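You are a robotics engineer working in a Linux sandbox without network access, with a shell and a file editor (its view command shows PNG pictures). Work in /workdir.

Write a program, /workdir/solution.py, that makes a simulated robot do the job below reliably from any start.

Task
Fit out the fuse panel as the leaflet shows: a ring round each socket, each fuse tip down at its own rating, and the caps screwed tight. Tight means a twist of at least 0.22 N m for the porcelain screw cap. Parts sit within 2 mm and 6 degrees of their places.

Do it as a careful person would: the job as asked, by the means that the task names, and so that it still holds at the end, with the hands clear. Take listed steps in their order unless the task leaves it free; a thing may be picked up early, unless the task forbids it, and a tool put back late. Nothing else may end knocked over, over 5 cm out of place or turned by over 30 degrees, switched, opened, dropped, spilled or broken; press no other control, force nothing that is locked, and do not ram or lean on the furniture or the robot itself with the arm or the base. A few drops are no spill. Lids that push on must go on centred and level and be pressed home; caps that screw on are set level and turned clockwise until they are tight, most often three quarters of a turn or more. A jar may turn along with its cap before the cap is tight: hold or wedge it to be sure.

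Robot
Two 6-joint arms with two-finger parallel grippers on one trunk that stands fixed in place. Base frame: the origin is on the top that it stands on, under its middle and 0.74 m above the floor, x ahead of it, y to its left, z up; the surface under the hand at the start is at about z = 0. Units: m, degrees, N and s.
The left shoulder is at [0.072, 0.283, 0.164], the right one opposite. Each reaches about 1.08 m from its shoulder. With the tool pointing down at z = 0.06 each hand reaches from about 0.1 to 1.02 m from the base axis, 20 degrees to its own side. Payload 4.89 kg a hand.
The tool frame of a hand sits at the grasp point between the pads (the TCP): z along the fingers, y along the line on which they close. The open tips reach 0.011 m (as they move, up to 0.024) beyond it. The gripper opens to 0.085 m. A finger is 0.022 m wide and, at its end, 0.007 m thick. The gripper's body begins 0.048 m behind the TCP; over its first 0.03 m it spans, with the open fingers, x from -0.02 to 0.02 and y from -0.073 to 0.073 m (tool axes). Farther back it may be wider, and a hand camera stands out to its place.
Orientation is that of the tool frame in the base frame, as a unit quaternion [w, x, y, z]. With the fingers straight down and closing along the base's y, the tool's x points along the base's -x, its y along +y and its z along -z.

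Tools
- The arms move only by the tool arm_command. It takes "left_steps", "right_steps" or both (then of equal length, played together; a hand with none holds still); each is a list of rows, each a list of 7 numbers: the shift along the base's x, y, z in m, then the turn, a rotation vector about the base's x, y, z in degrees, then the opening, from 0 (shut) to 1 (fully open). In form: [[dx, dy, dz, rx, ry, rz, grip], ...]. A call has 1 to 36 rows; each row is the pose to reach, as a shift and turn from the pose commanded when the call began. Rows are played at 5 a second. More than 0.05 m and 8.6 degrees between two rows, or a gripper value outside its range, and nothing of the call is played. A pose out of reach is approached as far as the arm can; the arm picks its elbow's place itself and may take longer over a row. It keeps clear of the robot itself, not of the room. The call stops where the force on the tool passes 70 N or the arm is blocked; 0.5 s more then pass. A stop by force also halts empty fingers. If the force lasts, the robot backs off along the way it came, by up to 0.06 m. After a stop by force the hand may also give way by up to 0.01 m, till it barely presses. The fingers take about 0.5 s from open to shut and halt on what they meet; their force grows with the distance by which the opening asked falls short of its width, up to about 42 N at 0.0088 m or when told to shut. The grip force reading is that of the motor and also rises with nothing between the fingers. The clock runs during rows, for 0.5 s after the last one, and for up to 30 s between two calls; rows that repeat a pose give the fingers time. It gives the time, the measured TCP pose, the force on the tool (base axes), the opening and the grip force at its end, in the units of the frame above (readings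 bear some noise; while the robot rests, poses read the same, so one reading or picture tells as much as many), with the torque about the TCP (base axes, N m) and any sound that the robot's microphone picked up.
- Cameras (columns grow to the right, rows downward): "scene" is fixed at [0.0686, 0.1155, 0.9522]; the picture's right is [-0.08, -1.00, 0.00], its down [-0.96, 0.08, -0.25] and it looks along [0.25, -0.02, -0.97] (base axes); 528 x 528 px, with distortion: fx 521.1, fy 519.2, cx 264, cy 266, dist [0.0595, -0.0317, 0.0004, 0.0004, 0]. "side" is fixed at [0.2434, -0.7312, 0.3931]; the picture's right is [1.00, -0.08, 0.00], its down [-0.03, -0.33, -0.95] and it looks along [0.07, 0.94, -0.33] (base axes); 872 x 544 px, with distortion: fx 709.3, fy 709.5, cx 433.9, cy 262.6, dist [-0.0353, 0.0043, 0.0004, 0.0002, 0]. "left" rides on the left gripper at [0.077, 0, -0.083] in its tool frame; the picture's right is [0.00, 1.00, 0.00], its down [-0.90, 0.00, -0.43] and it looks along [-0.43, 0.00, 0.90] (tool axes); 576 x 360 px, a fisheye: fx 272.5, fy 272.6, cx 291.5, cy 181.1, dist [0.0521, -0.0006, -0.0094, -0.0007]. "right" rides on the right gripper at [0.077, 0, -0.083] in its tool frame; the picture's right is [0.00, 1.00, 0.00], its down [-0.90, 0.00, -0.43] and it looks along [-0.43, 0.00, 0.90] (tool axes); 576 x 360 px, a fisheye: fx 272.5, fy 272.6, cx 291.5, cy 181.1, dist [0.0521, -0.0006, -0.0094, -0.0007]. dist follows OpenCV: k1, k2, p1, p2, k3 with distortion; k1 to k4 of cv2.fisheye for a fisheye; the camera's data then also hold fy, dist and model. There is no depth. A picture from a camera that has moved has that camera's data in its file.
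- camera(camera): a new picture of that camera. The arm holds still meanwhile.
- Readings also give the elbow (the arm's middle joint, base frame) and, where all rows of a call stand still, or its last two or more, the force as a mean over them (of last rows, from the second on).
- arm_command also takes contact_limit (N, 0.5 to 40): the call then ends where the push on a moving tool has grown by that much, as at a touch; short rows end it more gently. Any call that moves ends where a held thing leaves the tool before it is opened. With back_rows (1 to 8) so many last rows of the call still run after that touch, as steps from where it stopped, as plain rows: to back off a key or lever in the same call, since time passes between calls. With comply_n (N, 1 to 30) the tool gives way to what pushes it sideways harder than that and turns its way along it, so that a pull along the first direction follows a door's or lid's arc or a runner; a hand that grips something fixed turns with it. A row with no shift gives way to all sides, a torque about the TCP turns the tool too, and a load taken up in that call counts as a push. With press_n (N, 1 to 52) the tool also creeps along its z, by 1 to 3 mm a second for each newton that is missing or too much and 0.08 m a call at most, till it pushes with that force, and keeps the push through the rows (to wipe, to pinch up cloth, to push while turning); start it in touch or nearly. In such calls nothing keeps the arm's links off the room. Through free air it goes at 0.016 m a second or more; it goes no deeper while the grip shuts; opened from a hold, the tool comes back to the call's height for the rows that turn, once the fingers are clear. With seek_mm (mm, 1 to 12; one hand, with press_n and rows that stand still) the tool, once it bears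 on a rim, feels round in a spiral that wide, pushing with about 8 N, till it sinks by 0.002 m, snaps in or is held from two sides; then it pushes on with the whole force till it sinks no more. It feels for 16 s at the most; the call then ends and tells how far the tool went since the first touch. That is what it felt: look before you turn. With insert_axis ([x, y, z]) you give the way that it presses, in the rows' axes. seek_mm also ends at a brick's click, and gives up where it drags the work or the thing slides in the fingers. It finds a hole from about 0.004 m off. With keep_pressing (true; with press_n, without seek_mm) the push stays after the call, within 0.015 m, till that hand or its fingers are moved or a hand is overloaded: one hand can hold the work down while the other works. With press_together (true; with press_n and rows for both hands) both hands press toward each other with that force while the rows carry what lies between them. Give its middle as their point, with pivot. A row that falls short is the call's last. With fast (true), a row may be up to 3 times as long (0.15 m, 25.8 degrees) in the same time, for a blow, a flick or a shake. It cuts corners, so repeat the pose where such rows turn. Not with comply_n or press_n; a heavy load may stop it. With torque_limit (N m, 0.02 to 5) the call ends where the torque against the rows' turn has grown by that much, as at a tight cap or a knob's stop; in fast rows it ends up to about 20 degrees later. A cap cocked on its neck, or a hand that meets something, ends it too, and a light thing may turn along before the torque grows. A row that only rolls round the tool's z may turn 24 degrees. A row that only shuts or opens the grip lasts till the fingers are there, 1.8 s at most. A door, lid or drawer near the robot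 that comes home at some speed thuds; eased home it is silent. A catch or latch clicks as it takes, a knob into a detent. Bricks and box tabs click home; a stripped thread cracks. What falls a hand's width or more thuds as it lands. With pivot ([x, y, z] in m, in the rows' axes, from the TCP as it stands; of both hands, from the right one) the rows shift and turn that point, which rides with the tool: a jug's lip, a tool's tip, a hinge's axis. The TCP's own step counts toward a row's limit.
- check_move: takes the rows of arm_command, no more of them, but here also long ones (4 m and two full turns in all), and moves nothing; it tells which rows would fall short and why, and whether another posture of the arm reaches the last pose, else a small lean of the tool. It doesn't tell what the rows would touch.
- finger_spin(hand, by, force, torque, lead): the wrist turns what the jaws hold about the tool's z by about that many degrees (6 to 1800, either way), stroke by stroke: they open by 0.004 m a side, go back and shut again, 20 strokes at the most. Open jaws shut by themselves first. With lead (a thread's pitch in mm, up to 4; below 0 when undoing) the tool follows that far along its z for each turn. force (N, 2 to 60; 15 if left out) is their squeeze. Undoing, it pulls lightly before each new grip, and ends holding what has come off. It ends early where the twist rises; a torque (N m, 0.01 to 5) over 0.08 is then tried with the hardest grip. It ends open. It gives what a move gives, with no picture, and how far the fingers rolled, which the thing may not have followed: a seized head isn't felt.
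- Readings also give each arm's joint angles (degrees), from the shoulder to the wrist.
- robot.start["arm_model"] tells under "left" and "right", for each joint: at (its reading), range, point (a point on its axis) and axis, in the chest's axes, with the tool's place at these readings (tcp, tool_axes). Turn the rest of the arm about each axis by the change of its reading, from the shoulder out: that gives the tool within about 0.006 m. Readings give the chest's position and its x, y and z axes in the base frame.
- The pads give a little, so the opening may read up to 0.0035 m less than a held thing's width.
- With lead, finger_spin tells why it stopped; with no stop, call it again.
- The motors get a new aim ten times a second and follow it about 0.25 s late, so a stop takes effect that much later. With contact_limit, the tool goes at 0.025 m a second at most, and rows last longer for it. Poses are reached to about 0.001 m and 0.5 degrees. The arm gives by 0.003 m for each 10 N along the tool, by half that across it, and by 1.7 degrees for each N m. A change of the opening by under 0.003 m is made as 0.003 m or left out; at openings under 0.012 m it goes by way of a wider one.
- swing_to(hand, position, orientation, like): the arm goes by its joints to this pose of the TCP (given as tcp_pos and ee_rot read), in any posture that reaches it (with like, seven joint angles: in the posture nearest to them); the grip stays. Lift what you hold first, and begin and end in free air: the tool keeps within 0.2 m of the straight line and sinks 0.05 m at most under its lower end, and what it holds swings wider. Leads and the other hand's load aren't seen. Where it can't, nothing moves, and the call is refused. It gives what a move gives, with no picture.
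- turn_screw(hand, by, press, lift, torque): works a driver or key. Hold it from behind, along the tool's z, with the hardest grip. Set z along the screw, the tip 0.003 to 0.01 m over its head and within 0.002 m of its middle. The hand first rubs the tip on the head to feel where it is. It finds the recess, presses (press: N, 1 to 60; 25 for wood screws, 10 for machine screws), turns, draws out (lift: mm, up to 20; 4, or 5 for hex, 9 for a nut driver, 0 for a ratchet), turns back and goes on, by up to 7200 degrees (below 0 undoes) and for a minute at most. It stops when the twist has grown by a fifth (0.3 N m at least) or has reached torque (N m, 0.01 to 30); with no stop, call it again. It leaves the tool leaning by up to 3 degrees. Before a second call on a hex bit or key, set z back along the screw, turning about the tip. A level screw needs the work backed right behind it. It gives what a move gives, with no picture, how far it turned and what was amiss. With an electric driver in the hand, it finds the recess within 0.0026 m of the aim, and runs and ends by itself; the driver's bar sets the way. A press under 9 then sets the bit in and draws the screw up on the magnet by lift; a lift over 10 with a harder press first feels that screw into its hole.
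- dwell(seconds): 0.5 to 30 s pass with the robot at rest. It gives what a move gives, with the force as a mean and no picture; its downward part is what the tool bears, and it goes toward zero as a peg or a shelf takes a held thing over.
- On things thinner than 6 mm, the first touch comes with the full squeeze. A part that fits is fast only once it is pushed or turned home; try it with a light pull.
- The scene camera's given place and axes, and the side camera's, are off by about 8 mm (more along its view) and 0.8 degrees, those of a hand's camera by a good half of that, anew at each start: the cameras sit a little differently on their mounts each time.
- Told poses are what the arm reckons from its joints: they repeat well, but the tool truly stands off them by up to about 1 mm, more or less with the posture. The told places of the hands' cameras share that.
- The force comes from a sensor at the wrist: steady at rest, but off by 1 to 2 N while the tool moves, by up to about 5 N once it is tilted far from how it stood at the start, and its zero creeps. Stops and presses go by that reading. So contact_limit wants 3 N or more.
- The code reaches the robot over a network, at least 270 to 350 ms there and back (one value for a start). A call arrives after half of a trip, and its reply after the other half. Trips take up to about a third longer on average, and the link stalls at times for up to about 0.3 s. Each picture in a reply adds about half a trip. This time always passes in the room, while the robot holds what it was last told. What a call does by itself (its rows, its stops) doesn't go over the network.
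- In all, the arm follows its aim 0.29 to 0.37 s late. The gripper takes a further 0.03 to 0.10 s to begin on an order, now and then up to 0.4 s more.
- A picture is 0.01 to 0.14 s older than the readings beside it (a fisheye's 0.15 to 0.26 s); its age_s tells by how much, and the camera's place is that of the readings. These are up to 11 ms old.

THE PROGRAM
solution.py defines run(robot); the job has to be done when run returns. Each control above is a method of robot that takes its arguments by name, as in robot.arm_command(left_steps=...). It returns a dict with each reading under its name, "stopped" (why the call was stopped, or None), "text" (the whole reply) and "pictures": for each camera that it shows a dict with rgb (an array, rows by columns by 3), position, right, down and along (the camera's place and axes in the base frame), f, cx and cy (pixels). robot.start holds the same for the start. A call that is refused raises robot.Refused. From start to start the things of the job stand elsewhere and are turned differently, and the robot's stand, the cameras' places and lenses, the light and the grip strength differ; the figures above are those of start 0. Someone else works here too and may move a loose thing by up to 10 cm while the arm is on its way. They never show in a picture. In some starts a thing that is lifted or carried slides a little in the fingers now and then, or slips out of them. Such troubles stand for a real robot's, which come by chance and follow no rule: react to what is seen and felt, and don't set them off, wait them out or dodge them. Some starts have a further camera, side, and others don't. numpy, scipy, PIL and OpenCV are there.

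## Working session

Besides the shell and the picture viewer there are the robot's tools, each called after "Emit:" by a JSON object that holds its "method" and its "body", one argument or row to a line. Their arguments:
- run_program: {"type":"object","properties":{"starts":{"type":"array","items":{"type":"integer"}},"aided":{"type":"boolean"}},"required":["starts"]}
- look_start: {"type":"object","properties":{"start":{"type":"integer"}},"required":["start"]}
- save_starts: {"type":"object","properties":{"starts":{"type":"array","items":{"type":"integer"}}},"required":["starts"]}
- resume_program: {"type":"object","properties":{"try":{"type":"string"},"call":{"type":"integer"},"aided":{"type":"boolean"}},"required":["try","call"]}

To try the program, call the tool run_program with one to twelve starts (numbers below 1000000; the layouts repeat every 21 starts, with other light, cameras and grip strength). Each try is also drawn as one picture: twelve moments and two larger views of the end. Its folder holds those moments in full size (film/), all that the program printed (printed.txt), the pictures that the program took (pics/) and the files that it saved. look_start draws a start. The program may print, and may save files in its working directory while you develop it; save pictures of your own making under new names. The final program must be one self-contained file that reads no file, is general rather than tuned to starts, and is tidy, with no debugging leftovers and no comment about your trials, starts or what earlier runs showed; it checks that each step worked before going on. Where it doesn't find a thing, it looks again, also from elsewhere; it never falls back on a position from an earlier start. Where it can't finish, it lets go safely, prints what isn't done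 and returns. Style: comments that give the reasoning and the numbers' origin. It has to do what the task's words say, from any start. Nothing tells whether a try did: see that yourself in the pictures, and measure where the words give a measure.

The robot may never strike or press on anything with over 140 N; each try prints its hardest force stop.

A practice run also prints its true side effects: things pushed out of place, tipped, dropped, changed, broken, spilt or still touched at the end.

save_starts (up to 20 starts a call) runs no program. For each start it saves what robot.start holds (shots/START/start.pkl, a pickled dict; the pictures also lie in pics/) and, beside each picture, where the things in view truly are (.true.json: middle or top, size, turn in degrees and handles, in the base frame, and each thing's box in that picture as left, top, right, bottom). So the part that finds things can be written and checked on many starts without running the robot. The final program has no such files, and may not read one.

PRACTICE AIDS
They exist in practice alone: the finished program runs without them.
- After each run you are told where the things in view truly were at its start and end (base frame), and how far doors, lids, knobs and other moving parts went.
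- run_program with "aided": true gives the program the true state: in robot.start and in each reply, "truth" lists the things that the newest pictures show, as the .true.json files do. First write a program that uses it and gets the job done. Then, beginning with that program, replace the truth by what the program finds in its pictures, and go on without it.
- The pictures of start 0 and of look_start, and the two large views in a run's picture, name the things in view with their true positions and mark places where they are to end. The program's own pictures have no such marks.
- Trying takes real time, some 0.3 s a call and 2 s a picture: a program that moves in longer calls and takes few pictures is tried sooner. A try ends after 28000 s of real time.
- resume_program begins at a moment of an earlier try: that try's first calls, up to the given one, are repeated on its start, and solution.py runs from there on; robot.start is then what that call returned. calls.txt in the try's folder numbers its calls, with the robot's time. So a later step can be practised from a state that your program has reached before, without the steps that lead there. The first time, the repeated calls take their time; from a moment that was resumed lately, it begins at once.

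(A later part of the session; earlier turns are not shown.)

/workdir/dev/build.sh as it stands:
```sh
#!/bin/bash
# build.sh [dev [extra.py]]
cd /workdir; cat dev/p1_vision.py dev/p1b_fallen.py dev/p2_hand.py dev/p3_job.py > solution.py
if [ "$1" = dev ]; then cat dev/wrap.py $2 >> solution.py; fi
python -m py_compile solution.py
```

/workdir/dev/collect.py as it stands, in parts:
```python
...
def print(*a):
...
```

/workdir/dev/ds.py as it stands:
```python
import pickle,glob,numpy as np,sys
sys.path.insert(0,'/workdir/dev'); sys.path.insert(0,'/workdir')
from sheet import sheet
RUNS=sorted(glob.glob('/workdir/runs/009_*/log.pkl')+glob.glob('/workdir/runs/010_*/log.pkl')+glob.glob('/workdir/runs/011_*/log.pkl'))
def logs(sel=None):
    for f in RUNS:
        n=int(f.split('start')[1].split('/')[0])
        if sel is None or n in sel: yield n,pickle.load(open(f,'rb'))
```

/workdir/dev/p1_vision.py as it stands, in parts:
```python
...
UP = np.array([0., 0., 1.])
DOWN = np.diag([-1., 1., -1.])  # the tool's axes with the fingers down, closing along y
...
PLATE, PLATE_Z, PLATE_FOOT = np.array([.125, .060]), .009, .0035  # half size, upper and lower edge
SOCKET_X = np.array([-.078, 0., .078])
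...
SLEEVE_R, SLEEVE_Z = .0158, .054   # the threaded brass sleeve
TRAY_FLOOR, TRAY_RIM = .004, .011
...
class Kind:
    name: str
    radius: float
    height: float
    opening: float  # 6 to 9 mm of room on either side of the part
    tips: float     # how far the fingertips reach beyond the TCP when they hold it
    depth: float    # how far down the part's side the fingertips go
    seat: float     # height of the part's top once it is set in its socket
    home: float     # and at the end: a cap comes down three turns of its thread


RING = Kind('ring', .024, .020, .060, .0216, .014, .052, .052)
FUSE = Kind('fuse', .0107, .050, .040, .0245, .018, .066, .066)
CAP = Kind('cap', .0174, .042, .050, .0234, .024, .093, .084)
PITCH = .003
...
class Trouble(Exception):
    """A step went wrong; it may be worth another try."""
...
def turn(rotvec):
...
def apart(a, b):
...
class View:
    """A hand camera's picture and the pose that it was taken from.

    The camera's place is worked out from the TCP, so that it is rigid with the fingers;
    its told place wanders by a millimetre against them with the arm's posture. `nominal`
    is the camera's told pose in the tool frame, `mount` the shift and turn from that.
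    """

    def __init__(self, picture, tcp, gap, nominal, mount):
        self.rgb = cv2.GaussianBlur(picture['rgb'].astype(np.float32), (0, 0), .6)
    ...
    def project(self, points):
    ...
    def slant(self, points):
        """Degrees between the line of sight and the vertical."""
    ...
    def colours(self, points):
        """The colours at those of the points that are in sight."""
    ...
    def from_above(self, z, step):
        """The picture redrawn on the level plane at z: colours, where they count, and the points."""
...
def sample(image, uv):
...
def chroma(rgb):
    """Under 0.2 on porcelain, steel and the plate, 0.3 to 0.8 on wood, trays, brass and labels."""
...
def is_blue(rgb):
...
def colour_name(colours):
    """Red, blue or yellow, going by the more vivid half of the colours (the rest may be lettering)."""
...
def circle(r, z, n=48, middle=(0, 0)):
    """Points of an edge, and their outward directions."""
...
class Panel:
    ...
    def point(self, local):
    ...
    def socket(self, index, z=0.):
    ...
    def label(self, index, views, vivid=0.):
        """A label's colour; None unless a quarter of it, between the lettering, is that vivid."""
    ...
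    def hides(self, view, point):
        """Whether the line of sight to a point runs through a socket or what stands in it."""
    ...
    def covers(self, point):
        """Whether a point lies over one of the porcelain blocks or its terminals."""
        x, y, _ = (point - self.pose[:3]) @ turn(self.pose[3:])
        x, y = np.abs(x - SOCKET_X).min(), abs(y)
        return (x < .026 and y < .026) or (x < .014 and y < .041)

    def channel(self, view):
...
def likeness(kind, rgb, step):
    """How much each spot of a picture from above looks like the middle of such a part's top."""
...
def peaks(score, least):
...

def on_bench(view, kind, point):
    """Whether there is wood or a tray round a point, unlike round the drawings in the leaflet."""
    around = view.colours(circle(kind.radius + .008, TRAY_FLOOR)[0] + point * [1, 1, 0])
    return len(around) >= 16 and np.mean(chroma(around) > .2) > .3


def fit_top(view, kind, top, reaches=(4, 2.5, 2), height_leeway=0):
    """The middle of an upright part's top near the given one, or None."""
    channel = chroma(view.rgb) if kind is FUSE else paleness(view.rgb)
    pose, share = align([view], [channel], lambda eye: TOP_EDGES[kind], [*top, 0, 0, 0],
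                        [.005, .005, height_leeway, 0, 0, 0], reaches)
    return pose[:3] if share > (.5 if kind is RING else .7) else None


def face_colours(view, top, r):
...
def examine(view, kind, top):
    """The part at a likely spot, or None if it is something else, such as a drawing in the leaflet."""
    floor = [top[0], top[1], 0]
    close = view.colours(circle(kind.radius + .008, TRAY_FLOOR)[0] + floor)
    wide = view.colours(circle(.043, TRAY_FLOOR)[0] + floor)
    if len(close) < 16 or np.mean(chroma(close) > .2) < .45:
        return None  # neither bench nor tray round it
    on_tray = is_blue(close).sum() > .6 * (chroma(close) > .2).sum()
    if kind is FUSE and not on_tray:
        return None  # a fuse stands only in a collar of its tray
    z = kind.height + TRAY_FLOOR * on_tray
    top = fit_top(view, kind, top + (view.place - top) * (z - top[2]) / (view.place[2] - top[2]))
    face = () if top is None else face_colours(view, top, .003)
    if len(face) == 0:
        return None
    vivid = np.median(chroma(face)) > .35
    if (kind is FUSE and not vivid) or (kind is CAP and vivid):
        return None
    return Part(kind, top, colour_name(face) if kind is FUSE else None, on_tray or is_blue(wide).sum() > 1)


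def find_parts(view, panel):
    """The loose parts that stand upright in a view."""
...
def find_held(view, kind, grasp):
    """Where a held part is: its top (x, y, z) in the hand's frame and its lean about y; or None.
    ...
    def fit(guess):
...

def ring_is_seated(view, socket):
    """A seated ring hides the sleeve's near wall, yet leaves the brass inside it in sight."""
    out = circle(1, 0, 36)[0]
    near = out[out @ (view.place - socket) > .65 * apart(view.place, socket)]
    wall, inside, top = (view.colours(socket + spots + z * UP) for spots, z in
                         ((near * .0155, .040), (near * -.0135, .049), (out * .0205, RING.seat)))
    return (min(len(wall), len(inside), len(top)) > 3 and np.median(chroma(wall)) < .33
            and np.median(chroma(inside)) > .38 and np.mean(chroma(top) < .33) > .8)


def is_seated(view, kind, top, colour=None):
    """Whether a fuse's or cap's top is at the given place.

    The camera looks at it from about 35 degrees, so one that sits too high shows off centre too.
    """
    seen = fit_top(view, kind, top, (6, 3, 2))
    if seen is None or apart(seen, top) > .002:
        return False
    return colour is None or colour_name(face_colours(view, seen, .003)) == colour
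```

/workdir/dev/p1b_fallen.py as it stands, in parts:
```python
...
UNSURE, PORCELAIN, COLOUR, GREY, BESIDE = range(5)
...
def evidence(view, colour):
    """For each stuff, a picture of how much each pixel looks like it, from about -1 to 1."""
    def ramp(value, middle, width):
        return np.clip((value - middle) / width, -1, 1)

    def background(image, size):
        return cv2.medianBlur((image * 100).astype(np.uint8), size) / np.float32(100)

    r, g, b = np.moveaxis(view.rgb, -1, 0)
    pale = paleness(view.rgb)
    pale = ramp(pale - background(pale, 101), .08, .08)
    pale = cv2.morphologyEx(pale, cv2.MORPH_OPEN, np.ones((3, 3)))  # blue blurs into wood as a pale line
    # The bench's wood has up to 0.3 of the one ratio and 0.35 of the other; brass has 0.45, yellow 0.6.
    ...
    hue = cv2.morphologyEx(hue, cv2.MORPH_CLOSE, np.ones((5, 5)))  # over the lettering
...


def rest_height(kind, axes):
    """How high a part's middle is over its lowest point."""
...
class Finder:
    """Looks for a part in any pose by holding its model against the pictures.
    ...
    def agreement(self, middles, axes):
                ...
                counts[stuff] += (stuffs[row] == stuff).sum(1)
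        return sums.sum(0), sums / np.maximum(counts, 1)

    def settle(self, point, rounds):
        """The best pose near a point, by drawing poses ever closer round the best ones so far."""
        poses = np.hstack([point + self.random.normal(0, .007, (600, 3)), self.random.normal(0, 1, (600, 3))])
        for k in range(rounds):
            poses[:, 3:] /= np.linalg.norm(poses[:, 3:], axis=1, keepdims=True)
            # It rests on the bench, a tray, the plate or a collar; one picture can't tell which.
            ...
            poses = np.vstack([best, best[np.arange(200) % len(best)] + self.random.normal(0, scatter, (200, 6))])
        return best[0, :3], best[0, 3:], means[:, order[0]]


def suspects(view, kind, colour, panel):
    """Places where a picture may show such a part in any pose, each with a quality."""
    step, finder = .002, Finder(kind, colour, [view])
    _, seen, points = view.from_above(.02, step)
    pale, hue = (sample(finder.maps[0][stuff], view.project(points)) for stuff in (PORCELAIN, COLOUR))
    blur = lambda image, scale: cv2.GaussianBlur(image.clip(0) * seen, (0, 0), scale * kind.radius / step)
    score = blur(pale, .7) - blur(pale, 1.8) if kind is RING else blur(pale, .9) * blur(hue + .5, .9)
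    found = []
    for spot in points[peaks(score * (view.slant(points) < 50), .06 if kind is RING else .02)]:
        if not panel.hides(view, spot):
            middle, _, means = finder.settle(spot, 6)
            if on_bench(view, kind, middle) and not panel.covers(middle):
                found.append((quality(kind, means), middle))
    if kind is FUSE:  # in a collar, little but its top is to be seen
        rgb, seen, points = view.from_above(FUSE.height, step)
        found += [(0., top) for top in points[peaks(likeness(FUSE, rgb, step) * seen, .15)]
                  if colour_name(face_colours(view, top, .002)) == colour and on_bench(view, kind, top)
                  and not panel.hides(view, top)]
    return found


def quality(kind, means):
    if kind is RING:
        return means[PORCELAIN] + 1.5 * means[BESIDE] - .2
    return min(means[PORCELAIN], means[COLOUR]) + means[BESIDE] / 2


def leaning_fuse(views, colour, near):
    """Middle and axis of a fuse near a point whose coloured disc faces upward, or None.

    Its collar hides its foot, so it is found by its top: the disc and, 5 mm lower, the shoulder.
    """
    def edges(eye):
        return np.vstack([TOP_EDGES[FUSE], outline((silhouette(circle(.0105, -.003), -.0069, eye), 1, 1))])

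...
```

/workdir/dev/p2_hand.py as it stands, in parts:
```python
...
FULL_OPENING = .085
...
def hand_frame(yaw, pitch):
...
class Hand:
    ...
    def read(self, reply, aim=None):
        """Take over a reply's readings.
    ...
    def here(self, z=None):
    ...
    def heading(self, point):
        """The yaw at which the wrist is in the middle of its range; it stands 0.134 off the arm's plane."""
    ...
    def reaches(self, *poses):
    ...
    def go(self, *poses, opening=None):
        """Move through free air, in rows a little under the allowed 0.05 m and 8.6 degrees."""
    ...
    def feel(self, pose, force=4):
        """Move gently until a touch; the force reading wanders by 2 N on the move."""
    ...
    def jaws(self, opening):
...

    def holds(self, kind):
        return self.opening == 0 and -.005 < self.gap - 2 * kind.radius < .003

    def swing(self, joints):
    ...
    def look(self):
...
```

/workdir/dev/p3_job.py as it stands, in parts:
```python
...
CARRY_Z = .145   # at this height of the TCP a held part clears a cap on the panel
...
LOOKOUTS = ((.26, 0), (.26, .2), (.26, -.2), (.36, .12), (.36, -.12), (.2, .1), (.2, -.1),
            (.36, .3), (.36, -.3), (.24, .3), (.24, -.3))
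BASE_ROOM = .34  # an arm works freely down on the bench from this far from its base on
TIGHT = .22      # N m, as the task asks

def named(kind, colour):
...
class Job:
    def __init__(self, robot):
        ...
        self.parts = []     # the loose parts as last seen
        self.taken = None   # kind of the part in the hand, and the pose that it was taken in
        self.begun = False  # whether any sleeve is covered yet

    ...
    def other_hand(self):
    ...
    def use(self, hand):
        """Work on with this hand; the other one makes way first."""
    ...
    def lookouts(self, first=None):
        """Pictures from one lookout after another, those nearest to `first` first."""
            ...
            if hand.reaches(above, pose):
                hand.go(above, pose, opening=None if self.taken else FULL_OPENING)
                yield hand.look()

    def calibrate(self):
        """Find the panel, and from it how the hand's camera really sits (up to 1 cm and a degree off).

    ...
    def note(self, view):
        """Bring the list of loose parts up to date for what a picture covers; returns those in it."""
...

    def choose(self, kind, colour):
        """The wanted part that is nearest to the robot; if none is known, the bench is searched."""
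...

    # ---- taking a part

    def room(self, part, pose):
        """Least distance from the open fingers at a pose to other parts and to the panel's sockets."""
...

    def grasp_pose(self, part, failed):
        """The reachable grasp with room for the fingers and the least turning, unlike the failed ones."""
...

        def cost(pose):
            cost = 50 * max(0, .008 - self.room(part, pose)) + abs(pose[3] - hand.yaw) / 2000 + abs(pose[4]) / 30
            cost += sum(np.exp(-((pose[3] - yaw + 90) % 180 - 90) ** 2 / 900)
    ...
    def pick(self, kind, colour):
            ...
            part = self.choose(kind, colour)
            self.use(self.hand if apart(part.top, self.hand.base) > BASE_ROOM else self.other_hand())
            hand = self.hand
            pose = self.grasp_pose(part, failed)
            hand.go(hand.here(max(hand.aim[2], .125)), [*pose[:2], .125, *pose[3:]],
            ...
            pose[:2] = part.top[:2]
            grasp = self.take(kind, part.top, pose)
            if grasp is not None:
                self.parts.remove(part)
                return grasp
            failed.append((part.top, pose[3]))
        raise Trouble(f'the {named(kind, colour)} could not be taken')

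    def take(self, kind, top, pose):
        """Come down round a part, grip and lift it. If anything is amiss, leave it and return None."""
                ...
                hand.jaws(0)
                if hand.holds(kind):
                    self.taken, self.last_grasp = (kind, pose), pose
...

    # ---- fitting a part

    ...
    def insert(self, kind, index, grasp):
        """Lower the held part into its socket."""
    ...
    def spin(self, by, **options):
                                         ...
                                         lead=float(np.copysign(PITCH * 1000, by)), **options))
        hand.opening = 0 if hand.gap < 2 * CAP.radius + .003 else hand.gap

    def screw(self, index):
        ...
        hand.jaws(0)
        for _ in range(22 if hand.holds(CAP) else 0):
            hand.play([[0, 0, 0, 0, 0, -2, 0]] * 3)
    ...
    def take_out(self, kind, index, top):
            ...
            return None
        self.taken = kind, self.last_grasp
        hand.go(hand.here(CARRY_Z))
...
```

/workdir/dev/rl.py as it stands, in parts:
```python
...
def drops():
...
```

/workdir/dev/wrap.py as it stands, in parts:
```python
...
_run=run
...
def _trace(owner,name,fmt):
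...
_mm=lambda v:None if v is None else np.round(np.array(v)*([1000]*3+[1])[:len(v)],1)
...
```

View /workdir/view/a.png

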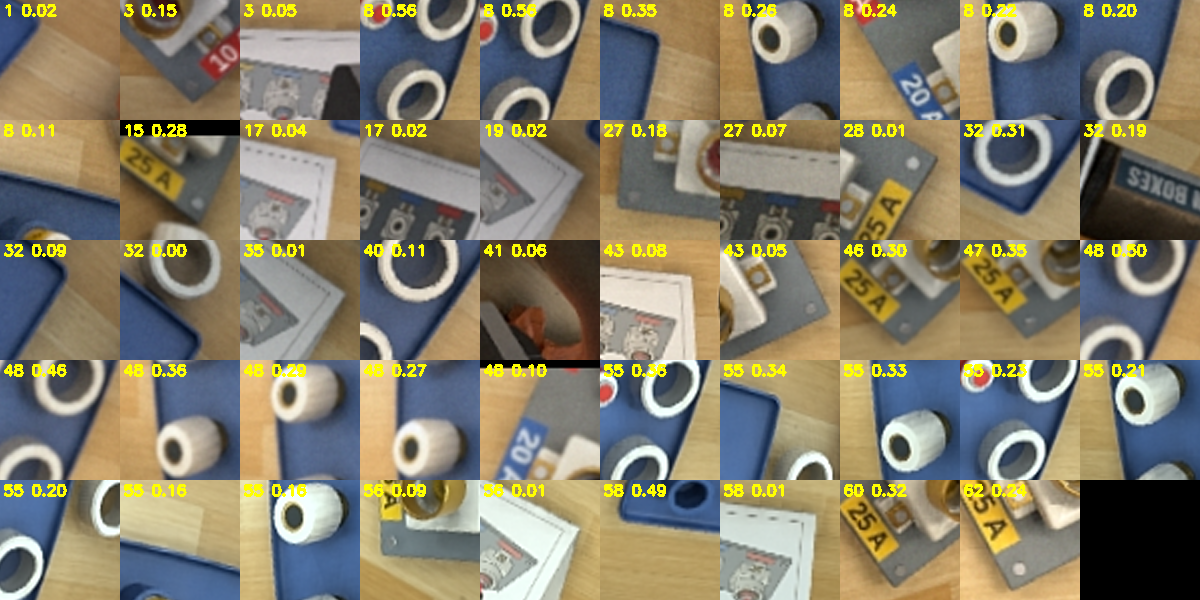

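```bash
cd /workdir && cp dev/p3_job.py /tmp/p3_before.py && python - <<'E'
s=open('dev/p1b_fallen.py').read()
s=s.replace("""    pale = ramp(pale - background(pale, 101), .08, .08)
""","""    pale = np.minimum(ramp(pale - background(pale, 101), .08, .08), ramp(chroma(view.rgb), .36, -.1))
""")
a=s.index("def suspects("); b=s.index("def leaning_fuse")
s=s[:a]+'''
def suspects(view, kind, colour, panel):
    """Places where a picture may show such a part in any pose, each with its quality."""
    def blur(image, scale):
        return cv2.GaussianBlur(image.clip(0) * seen, (0, 0), scale * kind.radius / step)

    step, finder = .002, Finder(kind, colour, [view])
    _, seen, points = view.from_above(.02, step)
    pale, hue = (sample(finder.maps[0][stuff], view.project(points)) for stuff in (PORCELAIN, COLOUR))
    # A pale patch of the ring's size; for the others, porcelain right next to their own colour.
    score = (blur(pale, .7) - blur(pale, 1.8)) / 3 if kind is RING else blur(pale, .9) * blur(hue + .5, .9)
    poses = [finder.settle(spot, 6) for spot in points[peaks(score * (view.slant(points) < 50), .02)]]
    found = [(middle, quality) for middle, _, quality in poses if quality > 0]
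    if kind is FUSE:  # in a collar, little but its top is to be seen
        rgb, seen, points = view.from_above(FUSE.height, step)
        found += [(top, .3) for top in points[peaks(likeness(FUSE, rgb, step) * seen, .15)]
                  if colour_name(face_colours(view, top, .002)) == colour and not panel.hides(view, top)]
    return [(spot, quality) for spot, quality in found if on_bench(view, kind, spot) and not panel.covers(spot)]


def likely_spots(views, kind, colour, panel, standing):
    """Where a fallen part may be, the likeliest first: a true one shows at the same place in several views."""
    found = [(spot, quality) for view in views for spot, quality in suspects(view, kind, colour, panel)
             if all(apart(spot, part.top) > part.kind.radius + .005 for part in standing)]
    support = lambda entry: sum(quality for spot, quality in found if apart(spot, entry[0]) < .01)
    spots = []
    for spot, _ in sorted(found, key=support, reverse=True):
        if all(apart(spot, other) > .025 for other in spots):
            spots.append(spot)
    return spots


'''+s[b:]
s=s.replace('''        return best[0, :3], best[0, 3:], means[:, order[0]]
''','''        _, porcelain, colour, _, beside = means[:, order[0]]
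        quality = porcelain + 1.5 * beside - .2 if self.kind is RING else min(porcelain, colour) + beside / 2 + .1
        return best[0, :3], best[0, 3:], quality
''')
s=s.replace('''        """The best pose near a point, by drawing poses ever closer round the best ones so far."""''','''        """The best pose near a point, by drawing poses ever closer round the best ones so far.

        Also gives its quality, which is 0.1 to 0.6 for a true part and mostly below 0 for other things.
        """''')
s+='''

def find_fallen(views, kind, colour, near):
    """Middle and axis of such a part near a point, from close views; None if there is none."""
    found = leaning_fuse(views, colour, near) if kind is FUSE else None
    if found:
        return found
    finder = Finder(kind, colour, views)
    middle, axis, quality = finder.settle(finder.settle(near, 4)[0], 12)
    if kind is RING and axis[2] < 0:
        axis = -axis  # it is the same either way up
    return (middle, axis) if quality > -.1 else None


def is_bare(view, points):
    """Whether all the points are in sight and on the bench's wood: not grey, blue, dark or bright orange."""
    rgb = view.colours(points)
    wood = (chroma(rgb) > .18) & ~is_blue(rgb) & (rgb[:, 1] > .62 * rgb[:, 0])
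    return len(rgb) > .9 * len(points) and wood.all()
'''
open('dev/p1b_fallen.py','w').write(s)

s=open('dev/p1_vision.py').read()
s=s.replace('''        """Whether a point lies over one of the porcelain blocks or its terminals."""
        x, y, _ = (point - self.pose[:3]) @ turn(self.pose[3:])
        x, y = np.abs(x - SOCKET_X).min(), abs(y)
        return (x < .026 and y < .026) or (x < .014 and y < .041)
''','''        """Whether a point lies over a socket, its terminals or its label."""
        x, y, _ = (point - self.pose[:3]) @ turn(self.pose[3:])
        return np.abs(x - SOCKET_X).min() < .027 and -PLATE[1] < y < .041
''')
s=s.replace('''    floor = [top[0], top[1], 0]
    close = view.colours(circle(kind.radius + .008, TRAY_FLOOR)[0] + floor)
    wide = view.colours(circle(.043, TRAY_FLOOR)[0] + floor)
    if len(close) < 16 or np.mean(chroma(close) > .2) < .45:
        return None  # neither bench nor tray round it
    on_tray = is_blue(close).sum() > .6 * (chroma(close) > .2).sum()
    if kind is FUSE and not on_tray:
        return None  # a fuse stands only in a collar of its tray
''','''    if not on_bench(view, kind, top):
        return None
    close = ground(view, top, kind.radius + .008)
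    on_tray = is_blue(close).sum() > .6 * (chroma(close) > .2).sum()
''')
s=s.replace("on_tray or is_blue(wide).sum() > 1)","on_tray or by_tray(view, top))")
a=s.index("def on_bench("); b=s.index("def fit_top(")
s=s[:a]+'''def ground(view, point, r):
    """The colours on a circle round a point, down on the bench."""
    return view.colours(circle(r, TRAY_FLOOR, middle=point[:2])[0])


def on_bench(view, kind, point):
    """Whether there is wood or a tray round a point, unlike round the drawings in the leaflet."""
    close = ground(view, point, kind.radius + .008)
    return len(close) >= 16 and np.mean(chroma(close) > .2) > .4


def by_tray(view, point):
    """Whether a tray may be under the open fingers there."""
    return is_blue(ground(view, point, .043)).sum() > 1


'''+s[b:]
s=s.replace('''def is_seated(view, kind, top, colour=None):
    """Whether a fuse's or cap's top is at the given place.''','''def stands_at(view, kind, top, colour=None):
    """Whether a part's top is at the given place.''')
open('dev/p1_vision.py','w').write(s)

s=open('dev/p2_hand.py').read()
s=s.replace('''    def holds(self, kind):
        return self.opening == 0 and -.005 < self.gap - 2 * kind.radius < .003
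''','''    def holds(self, width):
        return self.opening == 0 and -.005 < self.gap - width < .003
''')
open('dev/p2_hand.py','w').write(s)
s=open('dev/p1_vision.py').read()
s=s.replace('''    home: float     # and at the end: a cap comes down three turns of its thread
''','''    home: float     # and at the end: a cap comes down three turns of its thread

    @property
    def width(self):
        return 2 * self.radius
''')
open('dev/p1_vision.py','w').write(s)

s=open('dev/p3_job.py').read()
s=s.replace("holds(kind)","holds(kind.width)").replace("holds(CAP)","holds(CAP.width)").replace("2 * CAP.radius","CAP.width").replace("is_seated(view, kind,","stands_at(view, kind,")
s=s.replace('''            (.36, .3), (.36, -.3), (.24, .3), (.24, -.3))
''','''            (.36, .3), (.36, -.3), (.24, .3), (.24, -.3), (.48, .42), (.48, -.42))
''')
s=s.replace('''        self.taken = None   # kind of the part in the hand, and the pose that it was taken in
''','''        self.held = None    # kind of the part in the hand
        self.origin = None  # the pose in which the last part was taken up
''')
s=s.replace("opening=None if self.taken else FULL_OPENING","opening=None if self.held else FULL_OPENING")
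a=s.index("    def choose("); b=s.index("    # ---- taking a part")
s=s[:a]+'''    def standing(self, kind, colour):
        return [part for part in self.parts if part.kind is kind and part.colour == colour]

    def choose(self, kind, colour):
        """The wanted part that is nearest to the robot; if none is known, the bench is searched."""
        if not self.standing(kind, colour):
            views = []
            for view in self.lookouts(self.hand.aim):
                views.append(view)
                self.note(view)
                if self.standing(kind, colour):
                    break
            else:
                self.rescue(kind, colour, views)
        return min(self.standing(kind, colour), key=lambda part: part.top[0])

'''+s[b:]
s=s.replace('''    def calibrate(self):''','''    def hand_for(self, point):
        self.use(self.hand if apart(point, self.hand.base) > BASE_ROOM else self.other_hand())
        return self.hand

    def calibrate(self):''')
s=s.replace('''            self.use(self.hand if apart(part.top, self.hand.base) > BASE_ROOM else self.other_hand())
            hand = self.hand
''','''            hand = self.hand_for(part.top)
''')
a=s.index("    def room("); b=s.index("    def grasp_pose(")
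s=s[:a]+'''    def room(self, kind, pose, wider=0):
        """Least distance from the open fingers at a pose to other parts and to the panel's sockets."""
        things = [(other.top, other.kind.radius + .004 * (other.kind is FUSE))  # a fuse has its collar
                  for other in self.parts if apart(other.top, pose) > .015]
        things += [(self.panel.socket(i, SLEEVE_Z), .036) for i in range(3)]
        room, tips = 1., pose[2] - kind.tips
        for top, radius in things:
            if top[2] > tips - .002:
                x, y, _ = np.abs((top - pose[:3]) @ hand_frame(pose[3], 0))
                # A finger is 22 mm wide and 7 mm thick at its tip, and thickens by 0.4 mm a mm upward.
                back = (kind.opening + wider) / 2 + .007 + .4 * max(0, top[2] - tips)
                room = min(room, np.hypot(max(0, x - .011), max(0, y - back, kind.radius - y)) - radius)
        return room

'''+s[b:]
s=s.replace("self.room(part, pose)","self.room(kind, pose)")
s=s.replace("grasp = self.take(kind, part.top, pose)","grasp = self.take(part, pose)")
a=s.index("    def take(self"); b=s.index("    # ---- fitting a part")
s=s[:a]+'''    def take(self, part, pose):
        """Come down round a part, grip and lift it. If anything is amiss, leave it and return None."""
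        hand, kind = self.hand, part.kind
        hand.go(pose + [0, 0, kind.depth + .012, 0, 0], opening=kind.opening)
        # A last look before the fingers pass its top: coming down on its edge would tip it over.
        if stands_at(hand.look(), kind, part.top):
            hand.feel(pose, 5)
        if hand.pos[2] < pose[2] + .002:
            view = hand.look()
            frame = view.tool @ DOWN
            # The pads will bring the part to the middle between them.
            grasp = np.array([*((part.top - view.tcp) @ frame * [1, 0, 1]), np.degrees(np.arcsin(frame[2, 0]))])
            seen = find_held(view, kind, grasp)
            if seen is not None and np.linalg.norm(seen[:3] - grasp[:3]) < .004:
                hand.jaws(0)
                if hand.holds(kind.width):
                    self.held, self.origin = kind, pose
                    self.parts.remove(part)
                    hand.go(hand.here(CARRY_Z))
                    return grasp
                hand.jaws(kind.opening)
        hand.go(hand.here(pose[2] + .06))
        return None

    def let_go(self, kind):
        self.hand.jaws(max(kind.opening - .003, self.hand.gap + .008))
        self.held = None
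        self.hand.go(self.hand.here(.128))

    def recover(self):
        """After a trouble: set a part that is still held back where it was taken, and lift the hand clear."""
        hand = self.hand
        if self.held and hand.gap > .01:
            hand.go(hand.here(CARRY_Z), [*self.origin[:2], CARRY_Z, *self.origin[3:]])
            hand.feel(self.origin - [0, 0, .002, 0, 0])
            self.let_go(self.held)
        self.held = None
        above = hand.here(max(hand.aim[2], CARRY_Z))
        hand.go(above, [*above[:4], 0], opening=max(hand.opening, .04))

    # ---- standing up a part that has fallen

    def rescue(self, kind, colour, views):
        """Look for such a part in any pose, and handle it until it is seen standing.

        Among the trays the fingers have to come straight down, and that way they can only lay the
        part on a bare place. There they have room to take it aslant and turn it by a right angle.
        """
        for spot in likely_spots(views, kind, colour, self.panel, self.parts)[:5]:
            self.hand_for(spot)
            clearing, tried = None, []
            for _ in range(12):
                close = self.look_round(spot)
                if self.standing(kind, colour):
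                    return
                fallen = find_fallen(close, kind, colour, spot)
                if fallen is None:
                    break
                if clearing is None:
                    print(f'The {named(kind, colour)} has fallen over and is stood up again.')
                    clearing = self.find_clearing()
                cramped = any(by_tray(view, fallen[0]) for view in close) or apart(fallen[0], self.panel.pose) < .18
                held = self.take_fallen(kind, *fallen, self.grips(kind, *fallen, clearing, cramped), tried)
                spot = fallen[0] if held is None else self.set_down(kind, *held, clearing)
        raise Trouble(f'no {named(kind, colour)} was found that can be taken')

    def look_round(self, spot):
        """Close pictures of a spot from three sides."""
        hand, views = self.hand, []
        for yaw in (60, 0, -60, 120, -120):
            poses = hand.here(max(hand.aim[2], .125)), [*spot[:2], .125, yaw, 0]
            if len(views) < 3 and hand.reaches(*poses):
                hand.go(*poses, opening=FULL_OPENING)
                views.append(hand.look())
                self.note(views[-1])
        if len(views) < 2:
            raise Trouble('a fallen part is out of reach')
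        return views

    def find_clearing(self):
        """A bare place beside the leaflet, on the hand's own side, with room to lean the hand both ways."""
        hand = self.hand
        wish = np.array([.51, .44 * hand.sign, 0])
        view = next(self.lookouts(wish))
        # Leaning inward, the camera comes down near the bench 0.13 from the fingertips.
        needed = np.array([[x, y * hand.sign, 0] for x in np.arange(-.06, .061, .01) for y in np.arange(-.15, .1, .01)])
        shifts = [(x, y, 0) for x in np.arange(-.12, .041, .02) for y in np.arange(-.08, .081, .02)]
        for spot in wish + sorted(shifts, key=np.linalg.norm):
            if is_bare(view, spot + needed) and hand.reaches(*([*spot[:2], .03, 90 * hand.sign, pitch]
                                                               for pitch in LEAN)):
                return spot
        raise Trouble('there is no bare place to stand a part up')

    def grips(self, kind, middle, axis, clearing, cramped):
        """Ways to take a fallen part, the most promising first: their names, poses and widths."""
        hand, grips = self.hand, []
        along = np.degrees(np.arctan2(axis[1], axis[0]))
        if apart(middle, clearing) < .04 and axis[1] * hand.sign > .87:
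            tips = np.array([*middle[:2], kind.radius])
            pose = [*(tips + hand_frame(along, LEAN[1]) @ UP * kind.tips), along, LEAN[1]]
            grips.append((-1, 'aslant', np.array(pose), kind.width))
        # Across the part or, where something is in the way there, by its ends or off its middle.
        for rank, (turned, shift) in enumerate(((0, 0), (90, 0), (0, .01), (0, -.01))):
            endwise = turned and abs(axis[2]) < .4
            width = kind.height if endwise else kind.width
            # A steep fuse is taken near its upper end, as its lower one may be in a collar.
            x, y, z = middle + axis * (shift + .012 * axis[2] * (kind is FUSE))
            for floor in (TRAY_RIM + .0005, .003)[not cramped:]:
                for yaw in along + turned + np.arange(-360, 361, 180):
                    pose = np.array([x, y, max(z - .008, floor) + kind.tips, yaw, 0])
                    cost = (rank + 1.5 * (floor < TRAY_RIM) + 300 * max(0, .006 - self.room(kind, pose, width - kind.width))
                            + (1 - np.cos(np.radians(yaw))) * (3 if x > .4 else .1))  # the camera, off the leaflet
                    if abs(yaw - hand.heading(middle)) < 155:
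                        grips.append((cost, (rank, round(pose[2], 3) > z - .007 + kind.tips), pose, width))
        return [grip[1:] for grip in sorted(grips, key=lambda grip: grip[0])]

    def take_fallen(self, kind, middle, axis, grips, tried):
        """Try the first grip that hasn't failed there. Gives the part's middle and axis in the hand, or None."""
        hand = self.hand
        for name, pose, width in grips:
            path = hand.here(max(hand.aim[2], CARRY_Z)), [*pose[:2], CARRY_Z, *pose[3:]], pose + [0, 0, .04, 0, 0]
            if not any(name == other and apart(middle, at) < .01 for other, at in tried) and hand.reaches(*path, pose):
                break
        else:
            raise Trouble(f'the fallen {kind.name} can not be gripped')
        hand.go(*path, opening=width + .016)
        hand.feel(pose)
        if hand.stopped:  # a finger rests on something; that will do if it is hardly short
            hand.go(hand.here(hand.aim[2] + .0015))
        if hand.pos[2] < pose[2] + .008:
            hand.jaws(0)
            if hand.holds(width):
                self.held, self.origin, frame = kind, pose, hand.tool @ DOWN
                # The pads centre the part and square it up.
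                held_axis = axis @ frame * ([1, 0, 1] if width == kind.width else [0, 1, 0])
                held = (middle - hand.pos) @ frame * [1, 0, 1], held_axis / np.linalg.norm(held_axis)
                out = hand.here() + [*(.025 * (axis * np.sign(axis[2]) if abs(axis[2]) > .7 else UP)), 0, 0]
                hand.go(out, [*out[:2], CARRY_Z, *out[3:]])
                if hand.holds(width):
                    return held
                self.held = None
            hand.jaws(width + .016)
        tried.append((name, middle))
        hand.go(hand.here(CARRY_Z), [*hand.aim[:2], CARRY_Z, hand.yaw, 0])
        return None

    def set_down(self, kind, middle, axis, spot):
        """Put the held part down upright if the hand can lean that far, else lying with its top outward."""
        hand = self.hand

        def merit(way):
            _, y, z = hand_frame(*way) @ axis
            return (2 + z if z > .98 else y * hand.sign) - abs(way[0] - 90 * hand.sign) / 1e4

        ways = [(yaw, pitch) for yaw in (-90, 90) for pitch in range(LEAN[0], LEAN[1] + 1)] + [(0, 0), (180 * hand.sign, 0)]
        for way in sorted(ways, key=merit, reverse=True)[:40]:
            frame = hand_frame(*way)
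            pose = np.array([*(spot + rest_height(kind, (frame @ axis)[None]) * UP - frame @ middle), *way])
            path = [*pose[:2], CARRY_Z, way[0], hand.pitch], [*pose[:2], CARRY_Z, *way], pose + [0, 0, .015, 0, 0]
            if hand.reaches(*path, pose):
                break
        else:
            raise Trouble(f'the {kind.name} can not be put down')
        hand.go(*path)
        hand.feel(pose - [0, 0, .006, 0, 0], 3)
        self.let_go(kind)
        hand.go([*hand.aim[:3], hand.yaw, 0])
        return spot + kind.radius * UP

'''+s[b:]
s=s.replace('''            if grasp is not None:
                self.parts.remove(part)
                return grasp
''','''            if grasp is not None:
                return grasp
''')
s=s.replace("        self.taken = None\n        for _ in range(4):","        self.held = None\n        for _ in range(4):")
s=s.replace("self.taken = kind, self.last_grasp","self.held = kind")
s=s.replace("TIGHT = .22 ","LEAN = -40, 50   # how far the hand can lean near the bench, with its camera below or above\nTIGHT = .22 ")
assert 'taken' not in s.replace('be taken','').replace('was taken','').replace('is taken','')
open('dev/p3_job.py','w').write(s)

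s=open('dev/wrap.py').read()
s+='''_trace(None,'likely_spots',lambda r,*a:' '.join(str(_mm(p[:2])) for p in r))
_trace(None,'find_fallen',lambda r,*a:r and f'{_mm(r[0])} axis {np.round(r[1],2)}')
_trace(None,'stands_at',lambda r,*a:'ok' if r else 'NOT THERE')
_trace(Job,'find_clearing',lambda r,*a:r)
_trace(Job,'take_fallen',lambda r,*a:r and f'{_mm(r[0])} axis {np.round(r[1],2)}')
'''
open('dev/wrap.py','w').write(s)
E
cat > dev/x_slip.py <<'E'

def experiment(robot):
    "The whole job, but some parts are let fall on purpose while they are lifted."
    rng=np.random.default_rng(int(robot.start['pictures']['left']['rgb'].sum())%100000)
    plan={RING:[rng.random()<.35 for _ in range(3)],FUSE:[rng.random()<.7 for _ in range(3)],CAP:[rng.random()<.6 for _ in range(3)]}
    pick=Job.pick; fit=Job.fit; st={}
    def fit2(self,kind,index): st['drop']=plan[kind][index]; return fit(self,kind,index)
    def pick2(self,kind,colour):
        g=pick(self,kind,colour)
        if not st.pop('drop',0): return g
        h=self.hand; h.go([*(h.aim[:2]+rng.normal(0,.004,2)),rng.uniform(.09,.14),h.yaw,rng.uniform(-14,14)])
        h.jaws(.085); self.held=None; note('DROP',kind.name,colour); raise Trouble('test drop '+kind.name)
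    Job.pick=pick2; Job.fit=fit2
    try: _run(robot)
    finally: Job.pick=pick; Job.fit=fit
E
sed -i 's/is_seated(/stands_at(/; s/ring_stands_at/ring_is_seated/' dev/t_vis.py; dev/build.sh dev dev/x_slip.py; head -30 dev/t_vis.py; python - <<'E'
import sys; sys.path.insert(0,"/workdir/dev")
from rl import *
S=drops()
for i,s in enumerate(S):
    c=np.array(s['t']['centre']); k=s['kind']
    r=find_fallen(s['close'],k,s['colour'],c+[.004,-.004,0]); tt=s['t']['tilt']
    if k is RING: tt=min(tt,180-tt)
    if r is None or apart(r[0],c)>.0025 or abs(np.degrees(np.arccos(r[1][2]))-tt)>7: print(i,k.name,s['colour'],tt,r and ((r[0]-c)*1000,np.degrees(np.arccos(r[1][2]))))
E
```

```text
import sys,time; sys.path.insert(0,'/workdir/dev')
from ds import *
from p1_vision import *
np.set_printoptions(precision=2,suppress=True,linewidth=170)
MS=(.003,.003,.006,.006,.006,.006)
def kind_of(name): return RING if 'ring' in name else FUSE if 'amp' in name else CAP if 'screw cap' in name else None
COL={'ten':'red','twenty':'blue','twenty-five':'yellow'}
def views(L,side):
    es=[e for e in L if e['side']==side]; e=es[0]; nom=((np.array(e['pic']['position'])-e['pos'])@e['R'],e['R'].T@picture_axes(e['pic']))
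    V=[View(e['pic'],e['pos'],e['gap'],nom,np.zeros(6)) for e in es]
    p=spot_panel(V[0]).fitted(V[:4],(20,14,9,6,4,3,3),side=='right',MS)
    for v in V[4:]: v.set_mount(V[0].mount)
    return es,V,p
if __name__=='__main__':
  S={}; tt=[]
  for n,L in logs():
    for side in('right','left'):
        es,V,p=views(L,side); lab=[p.label(i,V[:4]) for i in range(3)]
        if lab!=['red','blue','yellow']: print(n,lab)
        for i,(e,v) in enumerate(zip(es,V)):
            k=kind_of(e['tag'])
            if e['tag'].startswith(('survey','pre')):
                t0=time.time(); P=find_parts(v,p); tt.append(time.time()-t0)
                T=[(kind_of(t['name']),np.array(t['centre'])+[0,0,t['size'][2]/2],COL.get(t['name'].split()[0])) for t in e['truth'] if kind_of(t['name'])]
                for q in P:
                    m=[t for t in T if t[0] is q.kind and apart(t[1],q.top)<.008 and t[2]==q.colour]
                    if not m: print('FP',n,side,i,q.kind.name,q.top*1000,q.colour)
                    elif abs(m[0][1][2]-q.top[2])>.002: print('Z',n,side,i,q.kind.name,q.top*1000,m[0][1]*1000,round(v.slant(q.top)))
                for t in T:
                    if min(apart(t[1],p.socket(j)) for j in range(3))>.02 and v.slant(t[1])<40 and v.sees(circle(t[0].radius,0)[0]+t[1]).all() and not any(q.kind is t[0] and apart(t[1],q.top)<.008 for q in P): print('MISS',n,side,i,t[0].name,t[1]*1000,round(v.slant(t[1])))
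5 cap None 0 None
14 cap None 0 None
21 cap None 0 None
23 cap None 0 None
28 fuse yellow 180 None
29 cap None 0 None
31 cap None 90 (array([-2.1 ,  4.99,  1.76]), np.float64(79.52028646962411))
33 ring None 0 (array([-0.63,  0.11,  2.97]), np.float64(7.310280028943974))
39 cap None 0 None
45 cap None 0 None
53 cap None 0 None
54 cap None 0 None
61 cap None 0 None
```

```bash
cd /workdir && python - <<'E'
s=open('dev/p1b_fallen.py').read()
s=s.replace('''        return sums.sum(0), sums / np.maximum(counts, 1)
''','''        doubt = 10 * len(self.views)  # a stuff that few rays meet tells little either way
        return sums.sum(0), (sums + doubt * np.array([[0], [.5], [.5], [0], [0]])) / (counts + doubt)
''')
open('dev/p1b_fallen.py','w').write(s)
E
dev/build.sh dev dev/x_slip.py; python - <<'E'
import sys; sys.path.insert(0,"/workdir/dev")
from rl import *
S=drops()
for i,s in enumerate(S):
    c=np.array(s['t']['centre']); k=s['kind']
    r=find_fallen(s['close'],k,s['colour'],c+[.004,-.004,0]); tt=s['t']['tilt']
    if k is RING: tt=min(tt,180-tt)
    if r is None or apart(r[0],c)>.0025 or abs(np.degrees(np.arccos(r[1][2]))-tt)>7: print(i,k.name,s['colour'],tt,r and ((r[0]-c)*1000,np.degrees(np.arccos(r[1][2]))))
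    sp=likely_spots([s['survey']],k,s['colour'],s['panel'],[p for p in find_parts(s['survey'],s['panel']) if apart(p.top,c)>.02])
    rk=[j for j,p in enumerate(sp) if apart(p,c)<.02]
    if rk[:1]!=[0] and (k is RING or tt>3): print('   rank',i,k.name,s['colour'],tt,rk,len(sp))
E
timeout 400 python dev/t_vis.py 2>&1 | grep -E "^(FP|MISS|Z|Trace|.*Error)" | head -20
```

```text
   rank 2 fuse red 90 [] 2
   rank 8 fuse blue 121 [1] 8
   rank 13 cap None 90 [] 1
   rank 15 cap None 180 [1] 2
   rank 18 fuse red 90 [] 1
   rank 25 ring None 17 [1] 3
28 fuse yellow 180 None
   rank 28 fuse yellow 180 [] 1
31 cap None 90 (array([-2.1 ,  4.99,  1.76]), np.float64(79.52028646962411))
   rank 31 cap None 90 [1] 2
   rank 32 fuse blue 11 [1] 4
33 ring None 0 (array([-0.63,  0.11,  2.97]), np.float64(7.310280028943974))
   rank 33 ring None 0 [1] 4
   rank 34 fuse red 25 [2] 3
   rank 38 cap None 90 [1] 3
   rank 46 cap None 90 [] 1
   rank 48 fuse blue 90 [1] 6
   rank 56 ring None 0 [] 2
Traceback (most recent call last):
NameError: name 'is_seated' is not defined
```

```bash
cd /workdir && sed -i 's/\bis_seated\b/stands_at/g' dev/t_vis.py; timeout 500 python dev/t_vis.py 2>&1 | grep -E "^(FP|MISS|Z|Trace|.*Error)" | head -20
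```

```text
FP 20 left 4 fuse [ 256.34 -106.59   50.  ] red
FP 1 left 4 fuse [234.46 -82.46  50.  ] red
FP 10 right 15 ring [368.97 256.13  24.  ] None
MISS 10 right 15 ring [348. 241.  24.] 21
FP 15 left 4 fuse [ 292.35 -118.26   50.  ] blue
FP 2 left 4 fuse [235.96 -45.64  50.  ] blue
FP 2 left 4 fuse [256.89  18.76  50.  ] red
FP 46 right 4 fuse [307.08  98.77  50.  ] red
FP 47 right 0 fuse [285.3   36.71  50.  ] red
FP 48 left 4 fuse [304.08 -60.67  50.  ] blue
FP 51 right 10 ring [299.49 265.14  24.  ] None
FP 54 left 4 fuse [275.35 -57.18  50.  ] blue
FP 58 right 4 fuse [246.19  93.41  50.  ] blue
FP 59 left 0 fuse [291.4   52.36  50.  ] red
FP 60 right 4 fuse [236.38  10.77  50.  ] blue
FP 60 right 4 fuse [265.49  72.48  50.  ] red
```

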